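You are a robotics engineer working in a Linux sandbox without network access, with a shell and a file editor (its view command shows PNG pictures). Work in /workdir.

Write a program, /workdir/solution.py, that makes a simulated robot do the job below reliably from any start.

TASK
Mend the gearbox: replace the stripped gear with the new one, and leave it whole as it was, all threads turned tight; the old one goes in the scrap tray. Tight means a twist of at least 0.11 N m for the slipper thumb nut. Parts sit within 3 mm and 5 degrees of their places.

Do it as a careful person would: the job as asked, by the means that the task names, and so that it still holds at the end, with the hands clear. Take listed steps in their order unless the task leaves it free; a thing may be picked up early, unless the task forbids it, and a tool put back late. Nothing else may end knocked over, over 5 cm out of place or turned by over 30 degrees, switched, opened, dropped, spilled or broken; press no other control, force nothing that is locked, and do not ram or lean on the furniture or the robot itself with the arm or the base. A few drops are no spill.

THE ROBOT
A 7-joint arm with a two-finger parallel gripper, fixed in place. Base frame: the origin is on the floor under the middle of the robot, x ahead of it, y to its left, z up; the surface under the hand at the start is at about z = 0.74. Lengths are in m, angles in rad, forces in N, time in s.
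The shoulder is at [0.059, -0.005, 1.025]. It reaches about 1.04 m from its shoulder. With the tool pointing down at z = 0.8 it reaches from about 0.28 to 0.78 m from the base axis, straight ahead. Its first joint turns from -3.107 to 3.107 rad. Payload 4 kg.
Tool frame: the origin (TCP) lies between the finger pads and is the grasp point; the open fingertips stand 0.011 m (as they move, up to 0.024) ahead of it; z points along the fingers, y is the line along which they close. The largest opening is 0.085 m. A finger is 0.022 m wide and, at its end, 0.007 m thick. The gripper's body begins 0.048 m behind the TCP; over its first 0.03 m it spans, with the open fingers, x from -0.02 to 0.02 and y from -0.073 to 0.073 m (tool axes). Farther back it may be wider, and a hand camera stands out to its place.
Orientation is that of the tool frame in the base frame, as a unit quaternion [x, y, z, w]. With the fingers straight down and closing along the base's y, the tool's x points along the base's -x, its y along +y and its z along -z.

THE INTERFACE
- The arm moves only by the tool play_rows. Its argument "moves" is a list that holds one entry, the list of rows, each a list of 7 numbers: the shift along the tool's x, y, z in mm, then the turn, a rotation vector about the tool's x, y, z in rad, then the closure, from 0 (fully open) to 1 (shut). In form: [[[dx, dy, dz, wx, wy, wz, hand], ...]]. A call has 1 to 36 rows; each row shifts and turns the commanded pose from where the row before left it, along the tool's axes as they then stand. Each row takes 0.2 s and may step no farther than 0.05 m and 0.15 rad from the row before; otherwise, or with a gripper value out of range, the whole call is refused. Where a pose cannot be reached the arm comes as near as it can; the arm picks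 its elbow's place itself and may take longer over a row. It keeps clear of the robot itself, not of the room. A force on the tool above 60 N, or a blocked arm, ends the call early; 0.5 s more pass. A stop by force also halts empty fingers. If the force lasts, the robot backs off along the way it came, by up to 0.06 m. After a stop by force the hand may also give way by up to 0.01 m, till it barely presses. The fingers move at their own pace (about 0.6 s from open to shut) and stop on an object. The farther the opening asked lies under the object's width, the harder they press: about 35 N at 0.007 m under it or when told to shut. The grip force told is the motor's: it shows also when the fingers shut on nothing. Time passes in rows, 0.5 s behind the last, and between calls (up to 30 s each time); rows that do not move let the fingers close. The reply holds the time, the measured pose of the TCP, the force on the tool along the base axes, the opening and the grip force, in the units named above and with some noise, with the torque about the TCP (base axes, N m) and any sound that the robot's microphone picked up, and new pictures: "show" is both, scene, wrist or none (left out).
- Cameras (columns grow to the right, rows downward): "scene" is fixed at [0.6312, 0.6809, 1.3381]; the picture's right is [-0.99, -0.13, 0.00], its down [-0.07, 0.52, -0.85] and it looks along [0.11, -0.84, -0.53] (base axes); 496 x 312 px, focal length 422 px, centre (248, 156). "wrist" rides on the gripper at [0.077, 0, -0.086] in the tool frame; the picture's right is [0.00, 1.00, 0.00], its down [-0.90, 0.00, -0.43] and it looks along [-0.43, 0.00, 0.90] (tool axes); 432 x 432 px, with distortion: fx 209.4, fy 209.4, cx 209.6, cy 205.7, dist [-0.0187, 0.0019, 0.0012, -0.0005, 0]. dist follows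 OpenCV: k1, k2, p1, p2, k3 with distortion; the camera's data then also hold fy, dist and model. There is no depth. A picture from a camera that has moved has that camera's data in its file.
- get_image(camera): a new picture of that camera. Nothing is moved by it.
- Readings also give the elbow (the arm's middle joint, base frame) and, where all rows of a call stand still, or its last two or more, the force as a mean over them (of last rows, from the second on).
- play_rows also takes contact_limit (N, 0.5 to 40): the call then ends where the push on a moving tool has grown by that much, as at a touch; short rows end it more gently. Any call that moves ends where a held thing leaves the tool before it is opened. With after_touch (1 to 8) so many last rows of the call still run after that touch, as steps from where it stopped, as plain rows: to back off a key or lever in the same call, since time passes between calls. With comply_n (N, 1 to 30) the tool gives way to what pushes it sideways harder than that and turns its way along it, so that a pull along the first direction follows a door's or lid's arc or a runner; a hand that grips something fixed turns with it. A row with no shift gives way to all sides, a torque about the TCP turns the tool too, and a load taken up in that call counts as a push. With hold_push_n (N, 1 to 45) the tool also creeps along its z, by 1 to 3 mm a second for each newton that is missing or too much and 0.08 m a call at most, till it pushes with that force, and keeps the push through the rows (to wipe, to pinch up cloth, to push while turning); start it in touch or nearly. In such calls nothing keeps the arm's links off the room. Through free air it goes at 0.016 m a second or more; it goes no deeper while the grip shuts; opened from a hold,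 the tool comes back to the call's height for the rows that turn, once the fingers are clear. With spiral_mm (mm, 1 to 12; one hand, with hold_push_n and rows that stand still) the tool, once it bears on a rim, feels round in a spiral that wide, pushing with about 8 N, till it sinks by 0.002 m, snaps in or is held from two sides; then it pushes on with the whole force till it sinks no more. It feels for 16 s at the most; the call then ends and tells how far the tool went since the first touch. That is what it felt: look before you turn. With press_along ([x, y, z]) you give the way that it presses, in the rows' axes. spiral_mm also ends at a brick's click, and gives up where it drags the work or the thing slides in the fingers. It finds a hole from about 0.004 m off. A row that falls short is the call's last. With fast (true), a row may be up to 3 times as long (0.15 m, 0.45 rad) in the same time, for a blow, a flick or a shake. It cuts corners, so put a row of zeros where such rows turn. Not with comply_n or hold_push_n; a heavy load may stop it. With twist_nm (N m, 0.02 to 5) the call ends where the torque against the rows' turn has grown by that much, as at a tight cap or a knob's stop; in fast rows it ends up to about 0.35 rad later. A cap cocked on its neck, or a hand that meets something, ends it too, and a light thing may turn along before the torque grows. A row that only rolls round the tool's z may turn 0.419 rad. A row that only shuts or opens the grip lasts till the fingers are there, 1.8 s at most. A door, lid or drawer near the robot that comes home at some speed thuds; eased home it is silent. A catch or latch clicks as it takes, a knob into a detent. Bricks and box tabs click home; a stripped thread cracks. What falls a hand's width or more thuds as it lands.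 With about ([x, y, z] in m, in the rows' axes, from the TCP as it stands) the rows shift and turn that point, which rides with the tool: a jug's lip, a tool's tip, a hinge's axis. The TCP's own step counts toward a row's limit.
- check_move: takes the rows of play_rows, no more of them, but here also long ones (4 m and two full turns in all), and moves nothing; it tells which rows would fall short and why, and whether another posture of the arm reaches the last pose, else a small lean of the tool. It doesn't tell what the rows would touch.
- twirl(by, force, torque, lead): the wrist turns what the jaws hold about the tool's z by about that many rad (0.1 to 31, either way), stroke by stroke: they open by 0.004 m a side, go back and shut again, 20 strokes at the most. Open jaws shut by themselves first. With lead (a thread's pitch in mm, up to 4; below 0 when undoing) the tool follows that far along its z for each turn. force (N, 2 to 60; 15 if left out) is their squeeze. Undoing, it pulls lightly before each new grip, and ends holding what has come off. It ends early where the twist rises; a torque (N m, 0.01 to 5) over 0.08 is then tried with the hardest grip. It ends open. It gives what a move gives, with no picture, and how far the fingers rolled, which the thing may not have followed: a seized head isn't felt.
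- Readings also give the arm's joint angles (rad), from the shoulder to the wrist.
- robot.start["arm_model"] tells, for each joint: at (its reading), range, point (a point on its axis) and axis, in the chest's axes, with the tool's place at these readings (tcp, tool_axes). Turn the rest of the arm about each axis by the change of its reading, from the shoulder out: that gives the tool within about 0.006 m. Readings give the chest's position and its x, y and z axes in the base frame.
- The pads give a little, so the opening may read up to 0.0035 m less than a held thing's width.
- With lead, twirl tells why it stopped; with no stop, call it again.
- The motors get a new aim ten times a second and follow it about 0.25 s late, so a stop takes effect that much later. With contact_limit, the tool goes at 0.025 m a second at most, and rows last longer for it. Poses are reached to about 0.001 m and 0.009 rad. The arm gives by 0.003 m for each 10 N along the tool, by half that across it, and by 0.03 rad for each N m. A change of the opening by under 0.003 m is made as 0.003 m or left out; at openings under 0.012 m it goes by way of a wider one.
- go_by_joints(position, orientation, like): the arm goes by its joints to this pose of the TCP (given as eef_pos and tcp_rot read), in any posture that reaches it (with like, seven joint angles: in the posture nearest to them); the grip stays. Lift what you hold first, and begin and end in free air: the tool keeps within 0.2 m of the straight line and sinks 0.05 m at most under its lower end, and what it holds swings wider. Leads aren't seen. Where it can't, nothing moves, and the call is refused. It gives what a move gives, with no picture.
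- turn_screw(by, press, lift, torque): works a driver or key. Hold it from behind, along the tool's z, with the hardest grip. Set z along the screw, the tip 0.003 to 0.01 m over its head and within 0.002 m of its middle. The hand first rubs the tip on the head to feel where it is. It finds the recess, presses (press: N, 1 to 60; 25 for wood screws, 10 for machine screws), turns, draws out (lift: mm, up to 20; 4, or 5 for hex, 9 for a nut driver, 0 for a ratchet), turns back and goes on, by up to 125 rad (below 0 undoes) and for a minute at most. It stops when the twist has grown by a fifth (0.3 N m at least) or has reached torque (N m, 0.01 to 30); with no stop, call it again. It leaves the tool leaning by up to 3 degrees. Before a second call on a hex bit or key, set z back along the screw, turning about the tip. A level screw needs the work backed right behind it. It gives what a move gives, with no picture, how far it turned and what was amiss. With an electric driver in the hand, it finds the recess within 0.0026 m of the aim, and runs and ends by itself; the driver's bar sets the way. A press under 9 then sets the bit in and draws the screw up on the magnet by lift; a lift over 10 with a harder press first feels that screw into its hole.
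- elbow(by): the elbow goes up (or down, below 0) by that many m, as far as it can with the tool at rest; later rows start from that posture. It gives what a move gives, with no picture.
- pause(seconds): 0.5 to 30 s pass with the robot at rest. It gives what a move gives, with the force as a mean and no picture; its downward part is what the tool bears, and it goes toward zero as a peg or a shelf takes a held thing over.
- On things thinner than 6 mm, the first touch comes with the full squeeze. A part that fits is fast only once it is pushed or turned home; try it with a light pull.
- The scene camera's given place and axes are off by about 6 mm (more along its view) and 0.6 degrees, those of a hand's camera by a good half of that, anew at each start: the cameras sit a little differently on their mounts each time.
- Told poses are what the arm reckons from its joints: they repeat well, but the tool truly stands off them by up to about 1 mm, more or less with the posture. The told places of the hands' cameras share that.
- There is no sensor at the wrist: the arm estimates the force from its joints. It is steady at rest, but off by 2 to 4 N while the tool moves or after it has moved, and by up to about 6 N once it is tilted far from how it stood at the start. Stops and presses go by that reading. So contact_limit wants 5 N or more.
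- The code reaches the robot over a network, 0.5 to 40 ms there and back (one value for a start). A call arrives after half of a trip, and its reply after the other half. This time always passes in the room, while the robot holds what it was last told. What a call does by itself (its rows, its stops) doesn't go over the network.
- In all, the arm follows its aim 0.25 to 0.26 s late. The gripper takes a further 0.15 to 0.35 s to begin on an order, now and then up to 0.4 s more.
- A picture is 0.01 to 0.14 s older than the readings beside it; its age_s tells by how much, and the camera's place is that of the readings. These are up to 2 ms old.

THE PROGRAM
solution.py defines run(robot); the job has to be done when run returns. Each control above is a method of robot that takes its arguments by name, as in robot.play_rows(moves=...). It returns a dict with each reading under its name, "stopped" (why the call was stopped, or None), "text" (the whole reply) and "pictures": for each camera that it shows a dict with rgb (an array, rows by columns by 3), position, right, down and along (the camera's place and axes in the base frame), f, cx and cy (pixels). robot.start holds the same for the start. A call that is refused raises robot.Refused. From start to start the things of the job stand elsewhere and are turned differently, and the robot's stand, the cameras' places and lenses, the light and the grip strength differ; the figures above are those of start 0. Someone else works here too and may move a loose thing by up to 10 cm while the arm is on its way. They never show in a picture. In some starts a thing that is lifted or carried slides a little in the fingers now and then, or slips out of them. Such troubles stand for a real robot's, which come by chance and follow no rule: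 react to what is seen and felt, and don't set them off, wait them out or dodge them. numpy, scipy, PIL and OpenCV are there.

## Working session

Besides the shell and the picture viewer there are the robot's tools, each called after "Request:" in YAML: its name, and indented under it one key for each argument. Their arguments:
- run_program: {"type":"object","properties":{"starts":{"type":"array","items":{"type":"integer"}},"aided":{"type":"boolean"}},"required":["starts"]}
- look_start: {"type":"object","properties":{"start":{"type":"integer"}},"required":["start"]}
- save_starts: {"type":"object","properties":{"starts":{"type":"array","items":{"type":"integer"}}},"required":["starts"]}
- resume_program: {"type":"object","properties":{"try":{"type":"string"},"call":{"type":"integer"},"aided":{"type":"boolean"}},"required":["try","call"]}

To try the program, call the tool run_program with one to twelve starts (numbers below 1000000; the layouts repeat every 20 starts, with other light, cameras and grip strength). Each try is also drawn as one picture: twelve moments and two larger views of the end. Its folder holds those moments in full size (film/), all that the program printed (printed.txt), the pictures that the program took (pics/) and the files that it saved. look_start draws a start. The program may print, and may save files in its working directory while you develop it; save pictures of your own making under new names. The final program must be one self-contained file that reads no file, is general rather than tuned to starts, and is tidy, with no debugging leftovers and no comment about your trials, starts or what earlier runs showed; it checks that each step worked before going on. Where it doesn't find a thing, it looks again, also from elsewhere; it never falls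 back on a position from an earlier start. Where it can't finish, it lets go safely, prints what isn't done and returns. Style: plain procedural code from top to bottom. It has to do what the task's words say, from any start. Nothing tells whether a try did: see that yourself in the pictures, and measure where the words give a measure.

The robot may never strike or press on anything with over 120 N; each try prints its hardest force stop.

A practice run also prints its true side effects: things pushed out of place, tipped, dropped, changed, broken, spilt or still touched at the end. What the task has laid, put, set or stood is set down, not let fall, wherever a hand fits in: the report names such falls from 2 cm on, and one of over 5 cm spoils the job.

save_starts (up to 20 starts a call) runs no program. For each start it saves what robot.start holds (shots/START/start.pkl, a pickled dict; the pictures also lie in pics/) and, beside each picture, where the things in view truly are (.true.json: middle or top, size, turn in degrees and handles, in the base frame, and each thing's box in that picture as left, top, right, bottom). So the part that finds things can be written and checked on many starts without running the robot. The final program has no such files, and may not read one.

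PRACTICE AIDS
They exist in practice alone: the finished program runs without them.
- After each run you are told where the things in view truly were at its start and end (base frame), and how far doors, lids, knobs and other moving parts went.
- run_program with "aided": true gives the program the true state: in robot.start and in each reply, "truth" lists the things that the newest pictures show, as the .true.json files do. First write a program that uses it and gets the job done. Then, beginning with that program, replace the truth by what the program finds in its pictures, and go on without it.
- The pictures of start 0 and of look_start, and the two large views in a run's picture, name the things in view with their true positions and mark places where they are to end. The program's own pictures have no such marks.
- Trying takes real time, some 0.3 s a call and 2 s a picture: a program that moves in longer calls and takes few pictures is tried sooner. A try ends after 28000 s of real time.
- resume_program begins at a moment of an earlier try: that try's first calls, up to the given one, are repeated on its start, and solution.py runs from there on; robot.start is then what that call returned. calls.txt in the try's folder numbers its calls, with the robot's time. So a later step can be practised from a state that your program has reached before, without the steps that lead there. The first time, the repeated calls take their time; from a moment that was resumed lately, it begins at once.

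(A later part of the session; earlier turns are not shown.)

Request:
run_program:
  starts: [288,308,328,348,269,270,271,272]
  aided: true

```text
start 288: the program ran to its end; ended at 1151 s after 574 calls; force stops 0; side effects: none; picture: runs/047_start288/film.png
truly, at the start (base frame, m): new gear middle [0.725, 0.205, 0.761], turned -90.0 degrees; slipper plate middle [0.74, 0.05, 0.823], turned -90.0 degrees; slipper thumb nut middle [0.74, 0.05, 0.847], turned -90.0 degrees; gear cover middle [0.74, 0.042, 0.828], turned -90.0 degrees; stripped gear middle [0.74, 0.05, 0.815], turned -90.0 degrees; scrap tray top [0.635, 0.083, 0.744], turned -84.0 degrees
truly, at the end (base frame, m): new gear middle [0.725, 0.205, 0.761], turned -90.0 degrees; slipper plate middle [0.699, 0.011, 0.751], turned 167.0 degrees; slipper spring middle [0.698, 0.074, 0.752], turned 162.0 degrees; slipper thumb nut middle [0.527, 0.042, 0.745], turned -30.0 degrees; gear cover middle [0.58, -0.058, 0.767], turned -90.0 degrees; stripped gear middle [0.74, 0.05, 0.815], turned -90.0 degrees; scrap tray top [0.624, 0.063, 0.744], turned -65.0 degrees; leaflet middle [0.947, -0.028, 0.873], turned -97.0 degrees; scrap tray middle [0.624, 0.063, 0.754], turned -65.0 degrees
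nut: DROP 16 (-65, -39, 5, 180)
nut: the fingers can't get round it
nut: the fingers didn't get hold of it
spring: DROP 49 (-51, 22, 12, 19)
spring: the fingers can't get round it
spring: the fingers can't get round it
spring: the fingers can't get round it
spring: the fingers can't get round it
FAIL spring ([-42, 23, 12], 0)
plate: DROP 70 (-41, -39, 11, 0)
plate: the fingers can't get round it
plate: the fingers can't get round it
plate: the fingers can't get round it
plate: the plate wasn't found
FAIL plate ([-41, -39, 11], 0)

start 308: the program ran to its end; ended at 1426 s after 772 calls; force stops 0; side effects: none; picture: runs/047_start308/film.png
truly, at the start (base frame, m): new gear middle [0.725, 0.205, 0.761], turned -90.0 degrees; slipper plate middle [0.74, 0.05, 0.823], turned -90.0 degrees; slipper thumb nut middle [0.74, 0.05, 0.847], turned -90.0 degrees; gear cover middle [0.74, 0.042, 0.828], turned -90.0 degrees; stripped gear middle [0.74, 0.05, 0.815], turned -90.0 degrees; scrap tray top [0.635, 0.083, 0.744], turned -84.0 degrees; scrap tray middle [0.635, 0.083, 0.754], turned -84.0 degrees
truly, at the end (base frame, m): new gear middle [0.725, 0.205, 0.761], turned -90.0 degrees; slipper plate middle [0.698, 0.063, 0.773], turned -91.0 degrees; slipper spring middle [0.641, -0.115, 0.746], turned 154.0 degrees; gear cover middle [0.574, -0.055, 0.767], turned -90.0 degrees; stripped gear middle [0.74, 0.05, 0.815], turned -90.0 degrees; scrap tray top [0.638, 0.09, 0.744], turned -85.0 degrees; scrap tray middle [0.638, 0.09, 0.754], turned -85.0 degrees
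nut: DROP 16 (-39, -25, 11, 0)
nut: the fingers can't get round it
nut: the fingers can't get round it
nut: the fingers can't get round it
nut: the fingers can't get round it
FAIL nut ([-30, -34, 11], 0)
spring: DROP 37 (-2, -64, 12, 180)
plate: DROP 47 (-43, 11, 33, 0)
plate: the plate wasn't found
plate: the fingers can't get round it
plate: the plate wasn't found
plate: the plate wasn't found
FAIL plate ([-42, 14, 33], 0)

start 328: the program ran to its end; ended at 1551 s after 844 calls; force stops 0; side effects: none; picture: runs/047_start328/film.png
truly, at the start (base frame, m): new gear middle [0.725, 0.205, 0.761], turned -90.0 degrees; slipper plate middle [0.74, 0.05, 0.823], turned -90.0 degrees; slipper thumb nut middle [0.74, 0.05, 0.847], turned -90.0 degrees; gear cover middle [0.74, 0.042, 0.828], turned -90.0 degrees; stripped gear middle [0.74, 0.05, 0.815], turned -90.0 degrees; scrap tray top [0.635, 0.083, 0.744], turned -84.0 degrees
truly, at the end (base frame, m): slipper spring middle [0.538, 0.031, 0.746], turned -108.0 degrees; slipper thumb nut middle [0.622, 0.198, 0.745], turned -13.0 degrees; gear cover middle [0.589, -0.06, 0.767], turned -90.0 degrees; stripped gear middle [0.74, 0.05, 0.815], turned -90.0 degrees; scrap tray top [0.633, 0.074, 0.744], turned -75.0 degrees; scrap tray middle [0.633, 0.074, 0.754], turned -75.0 degrees
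nut: DROP 16 (-107, 28, 9, 180)
nut: the nut wasn't found
spring: DROP 57 (-171, 63, 6, 90)
plate: DROP 85 (-53, -56, 10, 19)
plate: DROP 97 (-76, -71, 5, 0)
plate: DROP 112 (-48, 18, 15, 98)
plate: the fingers can't get round it
plate: the fingers can't get round it
plate: the plate wasn't found
plate: the plate wasn't found
FAIL plate None

start 348: the program ran to its end; ended at 1379 s after 779 calls; force stops 0; side effects: none; picture: runs/047_start348/film.png
truly, at the start (base frame, m): new gear middle [0.725, 0.205, 0.761], turned -90.0 degrees; slipper plate middle [0.74, 0.05, 0.823], turned -90.0 degrees; slipper thumb nut middle [0.74, 0.05, 0.847], turned -90.0 degrees; gear cover middle [0.74, 0.042, 0.828], turned -90.0 degrees; stripped gear middle [0.74, 0.05, 0.815], turned -90.0 degrees; scrap tray top [0.635, 0.083, 0.744], turned -84.0 degrees; scrap tray middle [0.635, 0.083, 0.754], turned -84.0 degrees
truly, at the end (base frame, m): new gear middle [0.725, 0.205, 0.761], turned -90.0 degrees; slipper plate middle [0.512, 0.096, 0.745], turned 141.0 degrees; slipper spring middle [0.646, 0.018, 0.746], turned -89.0 degrees; slipper thumb nut middle [0.54, 0.036, 0.745], turned 168.0 degrees; gear cover middle [0.608, -0.062, 0.767], turned -90.0 degrees; stripped gear middle [0.74, 0.05, 0.815], turned -90.0 degrees; scrap tray top [0.634, 0.085, 0.744], turned -83.0 degrees; scrap tray middle [0.634, 0.085, 0.754], turned -83.0 degrees; leaflet middle [0.933, -0.026, 0.873], turned -99.0 degrees
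nut: DROP 16 (-53, -48, 9, 151)
spring: DROP 26 (-94, -32, 6, 90)
spring: the spring wasn't found
spring: the spring wasn't found
spring: the spring wasn't found
spring: the spring wasn't found
FAIL spring ([-94, -32, 6], 90)
plate: DROP 191 (-71, -52, 5, 0)
plate: DROP 210 (-36, 106, 5, 0)

start 269: the program ran to its end; ended at 1376 s after 689 calls; force stops 0; side effects: none; picture: runs/047_start269/film.png
truly, at the start (base frame, m): new gear middle [0.725, 0.105, 0.761], turned -90.0 degrees; slipper plate middle [0.74, -0.05, 0.823], turned -90.0 degrees; slipper thumb nut middle [0.74, -0.05, 0.847], turned -90.0 degrees; gear cover middle [0.74, -0.058, 0.828], turned -90.0 degrees; stripped gear middle [0.74, -0.05, 0.815], turned -90.0 degrees; scrap tray top [0.73, -0.235, 0.744], turned -90.0 degrees
truly, at the end (base frame, m): new gear middle [0.725, 0.105, 0.761], turned -90.0 degrees; slipper plate middle [0.566, -0.12, 0.745], turned 105.0 degrees; slipper thumb nut middle [0.635, -0.135, 0.745], turned -47.0 degrees; gear cover middle [0.605, -0.035, 0.767], turned -95.0 degrees; stripped gear middle [0.74, -0.05, 0.815], turned -90.0 degrees; scrap tray top [0.73, -0.235, 0.744], turned -90.0 degrees; scrap tray middle [0.73, -0.235, 0.754], turned -90.0 degrees; leaflet middle [0.97, 0.008, 0.873], turned -69.0 degrees
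nut: DROP 17 (-223, 0, 10, 90)
nut: it isn't in the fingers
spring: DROP 44 (-87, 56, 6, 90)
spring: it isn't in the fingers
spring: it isn't in the fingers
spring: it isn't in the fingers
plate: DROP 107 (-127, -37, 5, 0)
plate: it isn't in the fingers
plate: DROP 131 (-59, 22, 9, 14)

start 270: the program ran to its end; ended at 890 s after 415 calls; force stops 0; side effects: none; picture: runs/047_start270/film.png
truly, at the start (base frame, m): new gear middle [0.575, 0.155, 0.761], turned -90.0 degrees; slipper plate middle [0.59, 0.0, 0.823], turned -90.0 degrees; slipper thumb nut middle [0.59, 0.0, 0.847], turned -90.0 degrees; gear cover middle [0.59, -0.008, 0.828], turned -90.0 degrees; stripped gear middle [0.59, 0.0, 0.815], turned -90.0 degrees; scrap tray top [0.58, -0.185, 0.744], turned -90.0 degrees; scrap tray middle [0.58, -0.185, 0.754], turned -90.0 degrees
truly, at the end (base frame, m): new gear middle [0.575, 0.155, 0.761], turned -90.0 degrees; slipper plate middle [0.417, -0.08, 0.745], turned -67.0 degrees; slipper spring middle [0.488, 0.104, 0.746], turned -155.0 degrees; slipper thumb nut middle [0.487, -0.086, 0.745], turned 88.0 degrees; gear cover middle [0.456, 0.01, 0.767], turned -90.0 degrees; stripped gear middle [0.59, 0.0, 0.815], turned -89.0 degrees; scrap tray top [0.58, -0.185, 0.744], turned -90.0 degrees; scrap tray middle [0.58, -0.185, 0.754], turned -90.0 degrees; leaflet middle [0.797, -0.091, 0.873], turned -75.0 degrees
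nut: DROP 17 (-126, -45, 5, 180)
spring: DROP 28 (-116, 78, 6, 180)
plate: DROP 39 (-86, -37, 5, 0)
plate: DROP 52 (-77, 105, 5, 0)
plate: DROP 66 (-92, 10, 6, 175)

start 271: the program ran to its end; ended at 930 s after 418 calls; force stops 0; side effects: none; picture: runs/047_start271/film.png
truly, at the start (base frame, m): new gear middle [0.575, 0.055, 0.761], turned -90.0 degrees; slipper plate middle [0.59, -0.1, 0.823], turned -90.0 degrees; slipper thumb nut middle [0.59, -0.1, 0.847], turned -90.0 degrees; gear cover middle [0.59, -0.108, 0.828], turned -90.0 degrees; stripped gear middle [0.59, -0.1, 0.815], turned -90.0 degrees; scrap tray top [0.58, -0.285, 0.744], turned -90.0 degrees
truly, at the end (base frame, m): 
nut: DROP 17 (-85, 14, 5, 0)
spring: DROP 28 (-64, -86, 6, 90)
plate: DROP 46 None
plate: DROP 59 None
plate: DROP 73 None

start 272: the program ran to its end; ended at 1191 s after 575 calls; force stops 0; side effects: none; picture: runs/047_start272/film.png
truly, at the start (base frame, m): new gear middle [0.675, 0.155, 0.761], turned -90.0 degrees; slipper plate middle [0.69, 0.0, 0.823], turned -90.0 degrees; slipper thumb nut middle [0.69, 0.0, 0.847], turned -90.0 degrees; gear cover middle [0.69, -0.008, 0.828], turned -90.0 degrees; stripped gear middle [0.69, 0.0, 0.815], turned -90.0 degrees; scrap tray top [0.68, -0.185, 0.744], turned -90.0 degrees; scrap tray middle [0.68, -0.185, 0.754], turned -90.0 degrees
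truly, at the end (base frame, m): new gear middle [0.675, 0.155, 0.761], turned -90.0 degrees; slipper plate middle [0.566, -0.148, 0.745], turned -14.0 degrees; slipper spring middle [0.521, -0.051, 0.746], turned 59.0 degrees; slipper thumb nut middle [0.577, -0.077, 0.745], turned -18.0 degrees; gear cover middle [0.558, 0.027, 0.767], turned -88.0 degrees; stripped gear middle [0.69, 0.0, 0.815], turned -90.0 degrees; scrap tray top [0.68, -0.185, 0.744], turned -90.0 degrees; scrap tray middle [0.68, -0.185, 0.754], turned -90.0 degrees; leaflet middle [0.973, 0.025, 0.873], turned -86.0 degrees
nut: DROP 17 (-41, -30, 11, 0)
nut: it isn't in the fingers
spring: DROP 37 (-72, -87, 6, 90)
plate: DROP 62 (-55, 60, 9, 15)
plate: DROP 74 (-38, -29, 11, 0)
plate: DROP 86 (-116, -17, 6, 177)
```

```bash
cd /workdir/dev; cp main_v4.py ../solution.py
```

```text
(no output)
```

```bash
cd /workdir && ls dev | head -100 && wc -l solution.py dev/main.py dev/main_v4.py && diff solution.py dev/main_v4.py && echo same
```

```text
calib.pkl
coverset.pkl
e1.py
e10.py
e11.py
e12.py
e2.py
e3.py
e4.py
e5.py
e6.py
e7.py
e9.py
geo.py
lg.sh
lib0.py
lies.py
main.py
main_v1.py
main_v2.py
main_v3.py
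main_v4.py
main_v5a.py
mkexp.py
mont.py
off.py
sb.sh
sh.sh
t1.py
t10.py
t11.py
t12.py
t13.py
t14.py
t15.py
t16.py
t17.py
t18.py
t19.py
t2.py
t20.py
t21.pkl
t21.py
t22.py
t23.py
t24.py
t25.py
t26.py
t27.pkl
t27.py
t28.py
t29.pkl
t29.py
t3.py
t30.py
t31.py
t310.py
t32.py
t33.py
t34.py
t35.py
t36.py
t37.py
t38.py
t39.py
t4.py
t40.pkl
t40.py
t41.py
t42.py
t43.py
t44.py
t5.py
t6.py
t7.py
t8.py
t9.py
v0.py
v1.py
wrap.py
x1.py
x2.py
x3.py
x4.py
x5.py
x6.py
x7.py
x8.py
x9.py
y1.py
y2.py
y3.py
  1053 solution.py
  1167 dev/main.py
  1053 dev/main_v4.py
  3273 total
same
```

```bash
cd /workdir && sed -n 1,520p dev/main.py
```

```text
"""Mend the gearbox: swap the stripped gear for the new one and put the rest back.

Lengths are in m. Heights are above the table, places are (x, y) in the base frame.
"""
from itertools import product

import cv2
import numpy as np
from scipy.ndimage import gaussian_filter1d, map_coordinates
from scipy.optimize import least_squares
from scipy.spatial.transform import Rotation

# seat: height of the part's foot on the gearbox; reach: TCP above its foot when held;
# width: what the jaws read on it; gape: opening to pass round it; shut: opening to hold it;
# radius, face: its outline from above and the height of that over its foot.
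PARTS = {
    "cover": dict(seat=0.061, reach=0.060, width=0.026, gape=0.062, shut=0.0,
                  radius=0.043, face=0.055),
    "nut": dict(seat=0.102, reach=0.0255, width=0.020, gape=0.033, shut=0.0,
                radius=0.010, face=0.010),
    "spring": dict(seat=0.089, reach=0.027, width=0.012, gape=0.028, shut=0.007,
                   radius=0.006, face=0.012),
    "plate": dict(seat=0.078, reach=0.029, width=0.016, gape=0.044, shut=0.0,
                  radius=0.016, face=0.003),
    "old gear": dict(seat=0.0715, reach=0.0215, width=0.043, gape=0.056, shut=0.0,
                     radius=0.022, face=0.0063),
    "new gear": dict(seat=0.0715, reach=0.0215, width=0.043, gape=0.056, shut=0.0,
                     radius=0.022, face=0.0063),
}
# Parts that can land off their foot. shape: cylinders (x, radius, bottom, top), the first of
# which the fingers then take; rests: how they can lie, as tilt and spin; tip: what rights them.
FALLS = {
    "cover": dict(shape=[(0, 0.012, 0.043, 0.054), (0, 0.012, 0.022, 0.043),
                         (0, 0.026, 0.001, 0.023), (0.017, 0.017, 0.001, 0.023),
                         (0.0335, 0.009, 0.001, 0.023)],
                  rests=[(2.0, spin) for spin in (-2.1, -1.03, 1.03, 2.1, np.pi)], tip=1.95),
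    "nut": dict(shape=[(0, 0.010, 0, 0.010)], rests=[(np.pi / 2, 0)], tip=np.pi / 2),
    "spring": dict(shape=[(0, 0.006, 0, 0.013)], rests=[(np.pi / 2, 0)], tip=1.32),
    "plate": dict(shape=[(0, 0.016, 0, 0.003), (0, 0.008, 0.003, 0.011)],
                  rests=[(np.pi, 0), (2.33, 0), (1.9, 0)], tip=1.97),
}
# All that shows of the clear cover as it stands: its roof, the hole in that, and its cap.
COVER_ROOFS = [(0, 0.026, 0.023, 0.024), (0.017, 0.0175, 0.023, 0.024),
               (0.0335, 0.009, 0.023, 0.024), (0, -0.012, 0.023, 0.024), (0, 0.012, 0.054, 0.055)]
# Bounds on (log R/G, log B/G, log brightness), each taken relative to the mat.
COLOURS = {
    "mat": ((-0.11, -0.17, -1.0), (0.12, 0.12, 0.45)),
    "purple": ((0.35, 0.1, -2.5), (9.0, 9.0, 0.3)),
    "tray": ((0.8, -0.7, -2.0), (9.0, 0.3, 0.5)),
    "nut": ((0.1, -1.3, -1.5), (0.5, -0.45, 1.0)),
    "spring": ((0.45, -0.5, -2.5), (9.0, 0.3, 0.6)),
    "plate": ((-9.0, -0.1, -2.5), (-0.6, 9.0, 0.3)),
    "underside": ((0.24, -0.65, -0.95), (0.5, -0.26, 0.6)),
    "old gear": ((0.2, -1.8, -1.5), (0.7, -0.65, 0.6)),
    "new gear": ((0.08, -0.35, 0.15), (0.35, 0.0, 9.0)),
}
# Weights on R, G, B that make each part brighter than what lies round it.
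CONTRAST = {
    "nut": (0.5, 0.5, -1.0), "old gear": (0.5, 0.5, -1.0), "spring": (1.0, -0.5, -0.5),
    "plate": (-1.0, 0.0, 1.0), "new gear": (0.4, 0.3, 0.3), "hole": (0.0, -1.0, 0.0),
}
SHAFT_TOP = 0.110
NUT_TOP = 0.112
NUT_HOLE = 0.003
NUT_PITCH = 0.0008
NUT_TRAVEL = 0.0047
COVER_TOP = 0.1155
COVER_SHAPE = (0.0255, 0.0083, 0.0335, 0.0125)  # wide end, nose, their distance, chimney
PINION = dict(distance=0.028, radius=0.008, top=0.080)
BASE = dict(extent=(0.073, 0.0465), top=0.006)
# What stands on that base plate, as cylinders: toward the pinion, sideways, radius, top.
BODY = [(0, 0, 0.027, 0.065), (0.028, 0, 0.017, 0.065), (-0.028, 0, 0.023, 0.056)] + [
    (x, y, 0.009, 0.028) for x in (-0.012, -0.025, -0.038) for y in (-0.029, 0.029)]
PEG_HEIGHT = 0.018
TRAY = dict(sides=(0.09, 0.12), floor=0.004, rim=0.028)
FINGERTIP = 0.024
FINGER_WIDTH = 0.022
FULL_OPENING = 0.085
CAMERA_AHEAD = 0.077
CARRY = 0.185
HOVER = 0.150
SURVEY = 0.360
CLEARANCE = 0.125
WRIST_RANGE = 2.65
FLAT_PITCH = 1.17
SIDE_PITCH = 0.3
TOUCH_FORCE = 6
NUT_TORQUE = 0.22
COVER_PUSH = 29
TRIES = 10

CELL = 0.0015
GRID = np.dstack(np.meshgrid(np.arange(0.2, 1.0, CELL), np.arange(-0.55, 0.55, CELL),
                             indexing="ij"))
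ROUND = np.linspace(0, 2 * np.pi, 48, endpoint=False)

arm = {}    # commanded pose and closure, and the latest reply
world = {}  # what has been measured so far


class Setback(Exception):
    """A step didn't work out."""


# ---------------------------------------------------------------- pictures

def unit(angle):
    return np.stack([np.cos(angle), np.sin(angle)], -1)


def at_height(xy, height):
    xy = np.asarray(xy, float)
    return np.concatenate([xy, np.full(xy.shape[:-1] + (1,), world["table"] + height)], -1)


def project(pic, points, mount=None):
    """Pixels of base-frame points; mount is the camera's shift and turn from its told pose."""
    if mount is None:
        mount = world["mount"] if pic["camera"] == "wrist" else np.zeros(6)
    axes = Rotation.from_matrix(np.array([pic["right"], pic["down"], pic["along"]]).T)
    origin = pic["position"] + axes.apply(mount[:3])
    seen = (points - origin) @ (axes * Rotation.from_rotvec(mount[3:])).as_matrix()
    depth = np.maximum(seen[..., 2], 1e-6)
    x, y = np.clip(seen[..., 0] / depth, -2, 2), np.clip(seen[..., 1] / depth, -2, 2)
    k1, k2, p1, p2, k3 = pic.get("dist", np.zeros(5))
    r2 = x * x + y * y
    gain = 1 + r2 * (k1 + r2 * (k2 + r2 * k3))
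    u = x * gain + 2 * p1 * x * y + p2 * (r2 + 2 * x * x)
    v = y * gain + 2 * p2 * x * y + p1 * (r2 + 2 * y * y)
    return np.stack([pic["cx"] + pic["f"] * u, pic["cy"] + pic.get("fy", pic["f"]) * v], -1)


def sample(pic, image, xy, height):
    """Values of a one-channel image at the given places."""
    uv = project(pic, at_height(xy, height))
    return map_coordinates(image, [uv[..., 1], uv[..., 0]], order=1, mode="nearest")


def plan(pic, image, height):
    """The image as a map on GRID at that height, NaN where the picture ends."""
    uv = project(pic, at_height(GRID, height)).astype(np.float32)
    return cv2.remap(image, uv, None, cv2.INTER_LINEAR, borderValue=(np.nan,) * 4)


def look(robot, camera="wrist"):
    """A new picture, with its colours also given relative to the mat's."""
    pic = dict(robot.get_image(camera=camera)["pictures"][camera], camera=camera)
    pic["rgb"] = pic["rgb"].astype(np.float32)
    r, g, b = cv2.split(np.log(cv2.GaussianBlur(pic["rgb"], (0, 0), 0.7) + 6))
    tones = cv2.merge([r - g, b - g, (r + g + b) / 3])
    if camera not in world["mat"]:
        ahead = (np.abs(GRID - (0.55, 0.0)) < (0.2, 0.25)).all(-1)
        world["mat"][camera] = np.nanmedian(plan(pic, tones, 0)[ahead], axis=0)
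    pic["tones"] = tones - world["mat"][camera]
    return pic


def coloured(tones, name):
    if name == "upturned plate":
        return coloured(tones, "plate") + coloured(tones, "underside")
    low, high = COLOURS[name]
    return ((tones > low) & (tones < high)).all(-1).astype(np.float32)


def contrast(pic, name):
    return pic["rgb"] @ np.float32(CONTRAST[name])


def share(pic, name, xy, radius, height):
    """How much of a circle round xy has the named colour."""
    return sample(pic, coloured(pic["tones"], name), xy + radius * unit(ROUND), height).mean()


def within(xy, radius):
    """Which cells of GRID lie that near xy."""
    return np.linalg.norm(GRID - xy, axis=-1) < radius


def at_places(cells, xy):
    """Values of a map on GRID at the given places."""
    return map_coordinates(cells, ((xy - GRID[0, 0]) / CELL).T, order=1)


def disc(radius):
    side = 2 * int(radius / CELL) + 1
    return cv2.getStructuringElement(cv2.MORPH_ELLIPSE, (side, side))


def blobs(mask, sides):
    """Yields the middles of the blobs of about that size in a map on GRID."""
    for outline in cv2.findContours(mask, cv2.RETR_EXTERNAL, cv2.CHAIN_APPROX_NONE)[0]:
        (column, row), size, _ = cv2.minAreaRect(outline)
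        size = (np.sort(size) + 1) * CELL
        if (size > 0.55 * np.array(sides)).all() and (size < 1.3 * np.array(sides) + 0.01).all():
            yield GRID[0, 0] + CELL * np.array([row, column])


def patches(pic, name, sides, height, gaps=0.002):
    """Middles of the patches of that colour and about that size, those ringed by mat first."""
    mask = coloured(plan(pic, pic["tones"], height), name).astype(np.uint8)
    if name == "spring":  # The edges of orange and purple things have thin red fringes.
        mask = cv2.morphologyEx(mask, cv2.MORPH_OPEN, disc(0.002))
    mask = cv2.morphologyEx(mask, cv2.MORPH_CLOSE, disc(gaps))
    found = [(share(pic, "mat", xy, sides[1] + 0.012, 0), xy) for xy in blobs(mask, sides)]
    return [xy for ringed, xy in sorted(found, key=lambda f: -f[0]) if ringed > 0.3]


def search_circles(pic, near, span, circles):
    """The centre near a place that best fits circles (contrast, radius, height), and the fit."""
    steps = np.arange(-span, span + 1e-6, 0.001)
    centres = near + np.dstack(np.meshgrid(steps, steps)).reshape(-1, 1, 2)
    fit = 0
    for name, radius, height in circles:
        inside, outside = (sample(pic, contrast(pic, name), centres + r * unit(ROUND[::2]), height)
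                           for r in (radius - 0.0015, radius + 0.0015))
        fit = fit + np.tanh((inside - outside) / 25).mean(1) / len(circles)
    return centres[np.argmax(fit), 0], fit.max()


def fit_circle(pic, centre, name, radius, height):
    """Refines a circle's centre on its edge; also gives its radius and the edge's scatter."""
    image = contrast(pic, name)
    radii = radius + np.linspace(-0.002, 0.002, 41)[:, None]
    terms = np.c_[unit(ROUND), np.ones(len(ROUND))]
    for _ in range(3):
        rays = sample(pic, image, centre + radii[..., None] * unit(ROUND), height)
        slope = -gaussian_filter1d(rays, 4, axis=0, order=1, mode="nearest")
        peak = np.clip(slope - 0.5 * slope.max(0), 0, None) ** 2 + 1e-12
        edge = (peak * radii).sum(0) / peak.sum(0)
        weight = trust = np.clip(slope.max(0) / (abs(np.median(slope.max(0))) + 1e-6), 0.01, 1)
        for _ in range(6):
            fit = np.linalg.lstsq(terms * weight[:, None], edge * weight, rcond=None)[0]
            weight = trust / np.hypot(1, (edge - terms @ fit) / 0.0002)
        centre = centre + fit[:2]
    return centre, fit[2], np.median(np.abs(edge - terms @ fit))


def nut_top(pic, near, span):
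    """The middle of the nut on the gearbox, or None if it isn't there."""
    circles = [("hole", NUT_HOLE, NUT_TOP), ("nut", PARTS["nut"]["radius"], NUT_TOP)]
    centre, fit = search_circles(pic, near, span, circles)
    if fit < 0.62:
        return None
    return np.mean([fit_circle(pic, centre, *circle)[0] for circle in circles], axis=0)


def pinion_heading(pic, shaft):
    """The direction from the shaft to the pinion."""
    places = shaft + PINION["distance"] * unit(ROUND)
    gold = contrast(pic, "nut")
    level = sample(pic, gold, places[:, None] + 0.005 * unit(ROUND), PINION["top"])
    rough = places[np.argmax(np.percentile(level, 25, axis=1))]
    circle = ("nut", PINION["radius"], PINION["top"])
    centre = fit_circle(pic, search_circles(pic, rough, 0.004, [circle])[0], *circle)[0]
    return np.arctan2(*(centre - shaft)[::-1])


def rough_gearbox(pic):
    """Where purple and gold meet in the midst of the mat, or None."""
    tones = plan(pic, pic["tones"], PARTS["old gear"]["seat"])
    near = disc(0.04) / disc(0.04).sum()
    ring = disc(0.1) - np.pad(disc(0.085), (len(disc(0.1)) - len(disc(0.085))) // 2)
    purple, gold = (cv2.filter2D(coloured(tones, c), -1, near) for c in ("purple", "nut"))
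    ringed = cv2.filter2D(coloured(tones, "mat"), -1, ring / ring.sum())
    score = np.minimum(purple, 0.03) * gold * ringed
    best = np.unravel_index(np.argmax(score), score.shape)
    return GRID[best] if score[best] > 6e-4 and ringed[best] > 0.3 else None


def seen_on_mat(pic, image):
    """The image where it shows the mat, or the clear cover before it; NaN elsewhere."""
    mat = cv2.morphologyEx(coloured(pic["tones"], "mat"), cv2.MORPH_CLOSE, np.ones((5, 5)))
    return np.where(cv2.erode(mat, np.ones((5, 5)), borderValue=0), image, np.nan)


def greyness(pic):
    """The clear cover turns the blue of the mat behind it a little greyer."""
    grey = cv2.GaussianBlur(pic["tones"] @ np.float32([1, -0.5, 0.07]), (0, 0), 0.8)
    return seen_on_mat(pic, cv2.morphologyEx(grey, cv2.MORPH_OPEN, np.ones((4, 4))))


def greyed_places(pic):
    """Where the cover may be."""
    grey = greyness(pic)
    places = GRID[::4, ::4].reshape(-1, 2)
    places = places[np.linalg.norm(places - pic["position"][:2], axis=1) < 0.25]
    inside, outside = (sample(pic, grey, places[:, None] + radius * unit(ROUND[::2]), 0.015)
                       for radius in (0.02, 0.045))
    fit = np.nan_to_num(np.tanh((inside - outside) / 0.025)).mean(1)
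    return [places[np.argmax(fit)]] if fit.max() > 0.62 else []


def cover_pose(pic, near):
    """The cover's chimney and its nose's heading, from its thin dark outlines, and the fit."""
    shade = cv2.morphologyEx(pic["tones"][..., 2], cv2.MORPH_OPEN, np.ones((5, 5)))
    lines = cv2.morphologyEx(shade, cv2.MORPH_BLACKHAT,
                             cv2.getStructuringElement(cv2.MORPH_ELLIPSE, (7, 7)))
    lines = np.nan_to_num(seen_on_mat(pic, np.minimum(lines, 0.08)))
    wide, narrow, apart, chimney = COVER_SHAPE
    bend = np.arccos((wide - narrow) / apart)
    tip = (apart, 0) + narrow * unit(np.linspace(0, bend, 7))
    back = wide * unit(np.linspace(bend, np.pi, 30))
    half = np.r_[tip, np.linspace(tip[-1], back[0], 18)[1:-1], back]
    wall = np.r_[half, half * (1, -1)]
    pose = np.r_[near, np.pi]
    for span, turn, count in ((0.022, np.pi, 33), (0.004, 0.2, 17), (0.0008, 0.04, 9)):
        steps = np.linspace(-1, 1, count)
        places = pose[:2] + span * np.dstack(np.meshgrid(steps, steps)).reshape(-1, 1, 2)
        headings = pose[2] + turn * steps
        fit = sample(pic, lines, places + chimney * unit(ROUND), 0.045).mean(1) + [
            2 * sample(pic, lines, places + wall @ unit(heading + np.array([0, np.pi / 2])),
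                       0.02).mean(1) for heading in headings]
        row, column = np.unravel_index(np.argmax(fit), fit.shape)
        pose = np.r_[places[column, 0], headings[row]]
    return pose, fit.max()


def rims(shape, tilt, spin=np.pi):
    """Points round the ends of each of a shape's cylinders as it rests, the first over (0, 0)."""
    points = np.array([[(x + radius * np.cos(angle), radius * np.sin(angle), z)
                        for z in ends for angle in ROUND[::2]] for x, radius, *ends in shape])
    points = points @ Rotation.from_euler("zy", [spin, tilt]).as_matrix().T
    return points - (*points[0, :, :2].mean(0), min(points[..., 2].min(), 0))


def resting_pose(pics, name, near):
    """The place, tilt and heading that best fit a part's silhouettes in several pictures."""
    cell, level, half = PARTS[name]["radius"] / 20, PARTS[name]["face"] / 2, 44
    steps = cell * np.arange(-half - 20, half + 21)
    maps = []
    for pic in pics:
        tint = (greyness(pic) / 0.016 if name == "cover"
                else np.linalg.norm(pic["tones"][..., :2], axis=-1) / 0.22)
        tint = sample(pic, tint, near + np.dstack(np.meshgrid(steps, steps)), level)
        maps.append(np.nan_to_num(np.tanh(1.5 * (tint - np.nanmedian(tint) - 1))))
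    poses = []
    for tilt, spin in [(0, 0)] + FALLS[name]["rests"]:
        roofs_only = name == "cover" and not tilt
        shape = COVER_ROOFS if roofs_only else FALLS[name]["shape"]
        resting = rims(shape, tilt, spin)
        for heading in ROUND:
            points = resting @ Rotation.from_euler("z", heading).as_matrix().T
            fit = -0.06 if roofs_only else 0
            for pic, seen in zip(pics, maps):
                eye = pic["position"] - at_height(near, 0)
                rays = (points - eye) * (level - eye[2]) / (points[..., 2:] - eye[2])
                shadow = np.zeros((2 * half + 1,) * 2, np.float32)
                outlines = np.int32(16 * ((eye + rays)[..., :2] / cell + half))
                for outline, (_, radius, *_) in zip(outlines, shape):
                    cv2.fillConvexPoly(shadow, cv2.convexHull(outline), int(radius > 0), shift=4)
                edge = shadow - cv2.GaussianBlur(shadow, (0, 0), 4)
                fit += cv2.matchTemplate(seen, edge / np.abs(edge).sum(), cv2.TM_CCORR) / len(pics)
            _, best, _, place = cv2.minMaxLoc(fit)
            poses.append(dict(xy=near + steps[np.add(place, half)], foot=0.0, tilt=tilt,
                              heading=heading, fit=best))
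    return max(poses, key=lambda pose: pose["fit"])


# ---------------------------------------------------------------- moving

def note(reply):
    arm["reply"] = reply
    return reply


def tcp_place():
    return np.array(arm["reply"]["eef_pos"][:2])


def tcp_height():
    return arm["reply"]["eef_pos"][2] - world["table"]


def orientation(position, yaw, pitch=0.0):
    """Fingers down or pitched camera side up, leaning outward as far as the reach demands."""
    offset = position - arm["shoulder"]
    axis = np.array([offset[1], -offset[0], 0]) / np.linalg.norm(offset[:2])
    upright = Rotation.from_euler("yz", [np.pi + pitch, yaw])
    poses = Rotation.from_rotvec(np.arange(0, 0.6, 0.005)[:, None] * axis) * upright
    wrists = offset - poses.apply([0, 0, arm["hand"]])
    excess = np.linalg.norm(wrists, axis=1) - (arm["length"] - 0.012)
    return poses[int(np.argmin(np.maximum(excess, 0)))]


def nearest_yaw(xy, yaw):
    """That yaw, or the nearest to it that the wrist can take with the TCP over xy."""
    middle = np.arctan2(xy[1], xy[0]) + np.pi
    return middle + np.clip((yaw - middle + np.pi) % (2 * np.pi) - np.pi, -WRIST_RANGE, WRIST_RANGE)


def go_by_joints(robot, xy, height, yaw):
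    position = at_height(xy, height)
    bearing = np.arctan2(*(position - arm["shoulder"])[1::-1])
    note(robot.go_by_joints(position=position.tolist(),
                            orientation=orientation(position, yaw).as_quat().tolist(),
                            like=[bearing, 0.5, 0, 1.3, 0, 1.3, yaw - bearing - np.pi]))
    arm.update(position=position, yaw=yaw, pitch=0.0)


def holding():
    reply = arm["reply"]
    return reply["grasp_force"] > 3 and abs(reply["opening"] - arm["width"]) < 0.004


def check_hold():
    """Raises a Setback if the part that should be in the fingers isn't."""
    if arm["held"] and not holding():
        arm["held"] = None
        raise Setback("it isn't in the fingers")


def play(robot, rows, **options):
    """Plays rows of six numbers with the grip as it is, until one call is stopped."""
    rows = [[float(v) for v in row] + [arm["closure"]] for row in rows]
    for first in range(0, len(rows), 36):
        reply = note(robot.play_rows(moves=[rows[first:first + 36]], **options))
        if reply["stopped"]:
            break
    return reply


def carrying_height():
    """The TCP's height at which the fingers and what they hold pass over the gearbox."""
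    return max(NUT_TOP + 0.01 + arm["reach"], HOVER) if arm["held"] else HOVER


def regain_pose(robot):
    """After a call that chose its own path: straight up, then back to a known pose."""
    arm["position"] = None
    rise = max(carrying_height() - tcp_height(), 0)
    count = int(rise / 0.008) + 1
    shift = Rotation.from_quat(arm["reply"]["tcp_rot"]).inv().apply([0, 0, 1000 * rise / count])
    play(robot, [[*shift, 0, 0, 0]] * count)
    check_hold()
    try:
        go_by_joints(robot, tcp_place(), tcp_height(), arm["yaw"])
    except robot.Refused:  # With the hand upright and drawn back, the way is simpler.
        play(robot, [[0, 0, -2, 0, -arm["pitch"] / 12, 0]] * 12 + [np.zeros(6)] * 2)
        arm["pitch"] = 0.0
        go_by_joints(robot, tcp_place(), tcp_height(), arm["yaw"])
    check_hold()


def move(robot, xy, height, yaw=None, pitch=None, step=0.035, **options):
    """A straight move of the TCP that ends at rest; True unless a touch ended it."""
    if arm["position"] is None:
        regain_pose(robot)
    start, shift = arm["position"], at_height(xy, height) - arm["position"]
    turn = 0 if yaw is None else yaw - arm["yaw"]
    swing = 0 if pitch is None else pitch - arm["pitch"]
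    count = int(np.linalg.norm(shift) / step + (abs(turn) + 2 * abs(swing)) / 0.12) + 1
    poses = [orientation(start + k * shift, arm["yaw"] + k * turn, arm["pitch"] + k * swing)
             for k in np.linspace(0, 1, count + 1)]
    rows = [np.r_[a.inv().apply(1000 * shift / count), (a.inv() * b).as_rotvec()]
            for a, b in zip(poses, poses[1:])]
    reply = play(robot, rows + [np.zeros(6)] * 2, **options)
    arm.update(position=start + shift, yaw=arm["yaw"] + turn, pitch=arm["pitch"] + swing)
    touched = "on the row's line" in (reply["stopped"] or "")
    if touched:
        arm["position"] = start + shift * ((reply["eef_pos"] - start) @ shift / (shift @ shift))
    elif reply["stopped"] or "out of reach" in reply["text"]:
        arm["position"] = None
        check_hold()
        raise Setback(f"the move fell short ({reply['stopped'] or 'out of reach'})")
    check_hold()
    return not touched


def travel(robot, xy, height, yaw=None):
    """Up to the carrying height, across, and down again."""
    elbow_aside = abs(arm["reply"]["joint angles"][2]) > 1
    astray = arm["position"] is None or np.linalg.norm(arm["position"][:2] - tcp_place()) > 0.003
    if astray or arm["pitch"] or elbow_aside:
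        regain_pose(robot)
    here = arm["position"][:2]
    if np.linalg.norm(xy - here) > 0.005:
        level = max(carrying_height(), height)
        move(robot, here, level, step=0.01 if arm["held"] else 0.035)
        move(robot, xy, level, yaw, step=0.02 if arm["held"] else 0.035)
    move(robot, xy, height, yaw, step=0.02)


def lower(robot, xy, height):
    """Lowers the tool to a height unless it meets something; gives how far it stopped short."""
    for _ in range(3):
        before = tcp_height()
        arrived = move(robot, xy, height, step=0.004, contact_limit=8)
        if arrived or tcp_height() < height + 0.001 or before - tcp_height() < 0.002:
            break
    return tcp_height() - height


def touch_down(robot, xy, height):
    """Lowers the tool till it touches; gives how far above the expected height that was."""
    for _ in range(4):
        before = tcp_height()
        move(robot, xy, height - 0.012, step=0.002, contact_limit=TOUCH_FORCE)
        if tcp_height() < height + 0.002 or before - tcp_height() < 0.002:
            break
    return tcp_height() - height


def bear_down(robot, force, seconds, **options):
    """Pushes along the tool with that force; gives the reply's text."""
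    reply = play(robot, [np.zeros(6)] * int(5 * seconds), hold_push_n=force, **options)
    arm["position"] = None
    check_hold()
    return reply["text"]


def set_opening(robot, opening):
    arm["closure"] = float(np.clip(1 - opening / FULL_OPENING, 0, 1))
    play(robot, [np.zeros(6)])


def release(robot, opening):
    arm["held"] = None
    set_opening(robot, opening)
```

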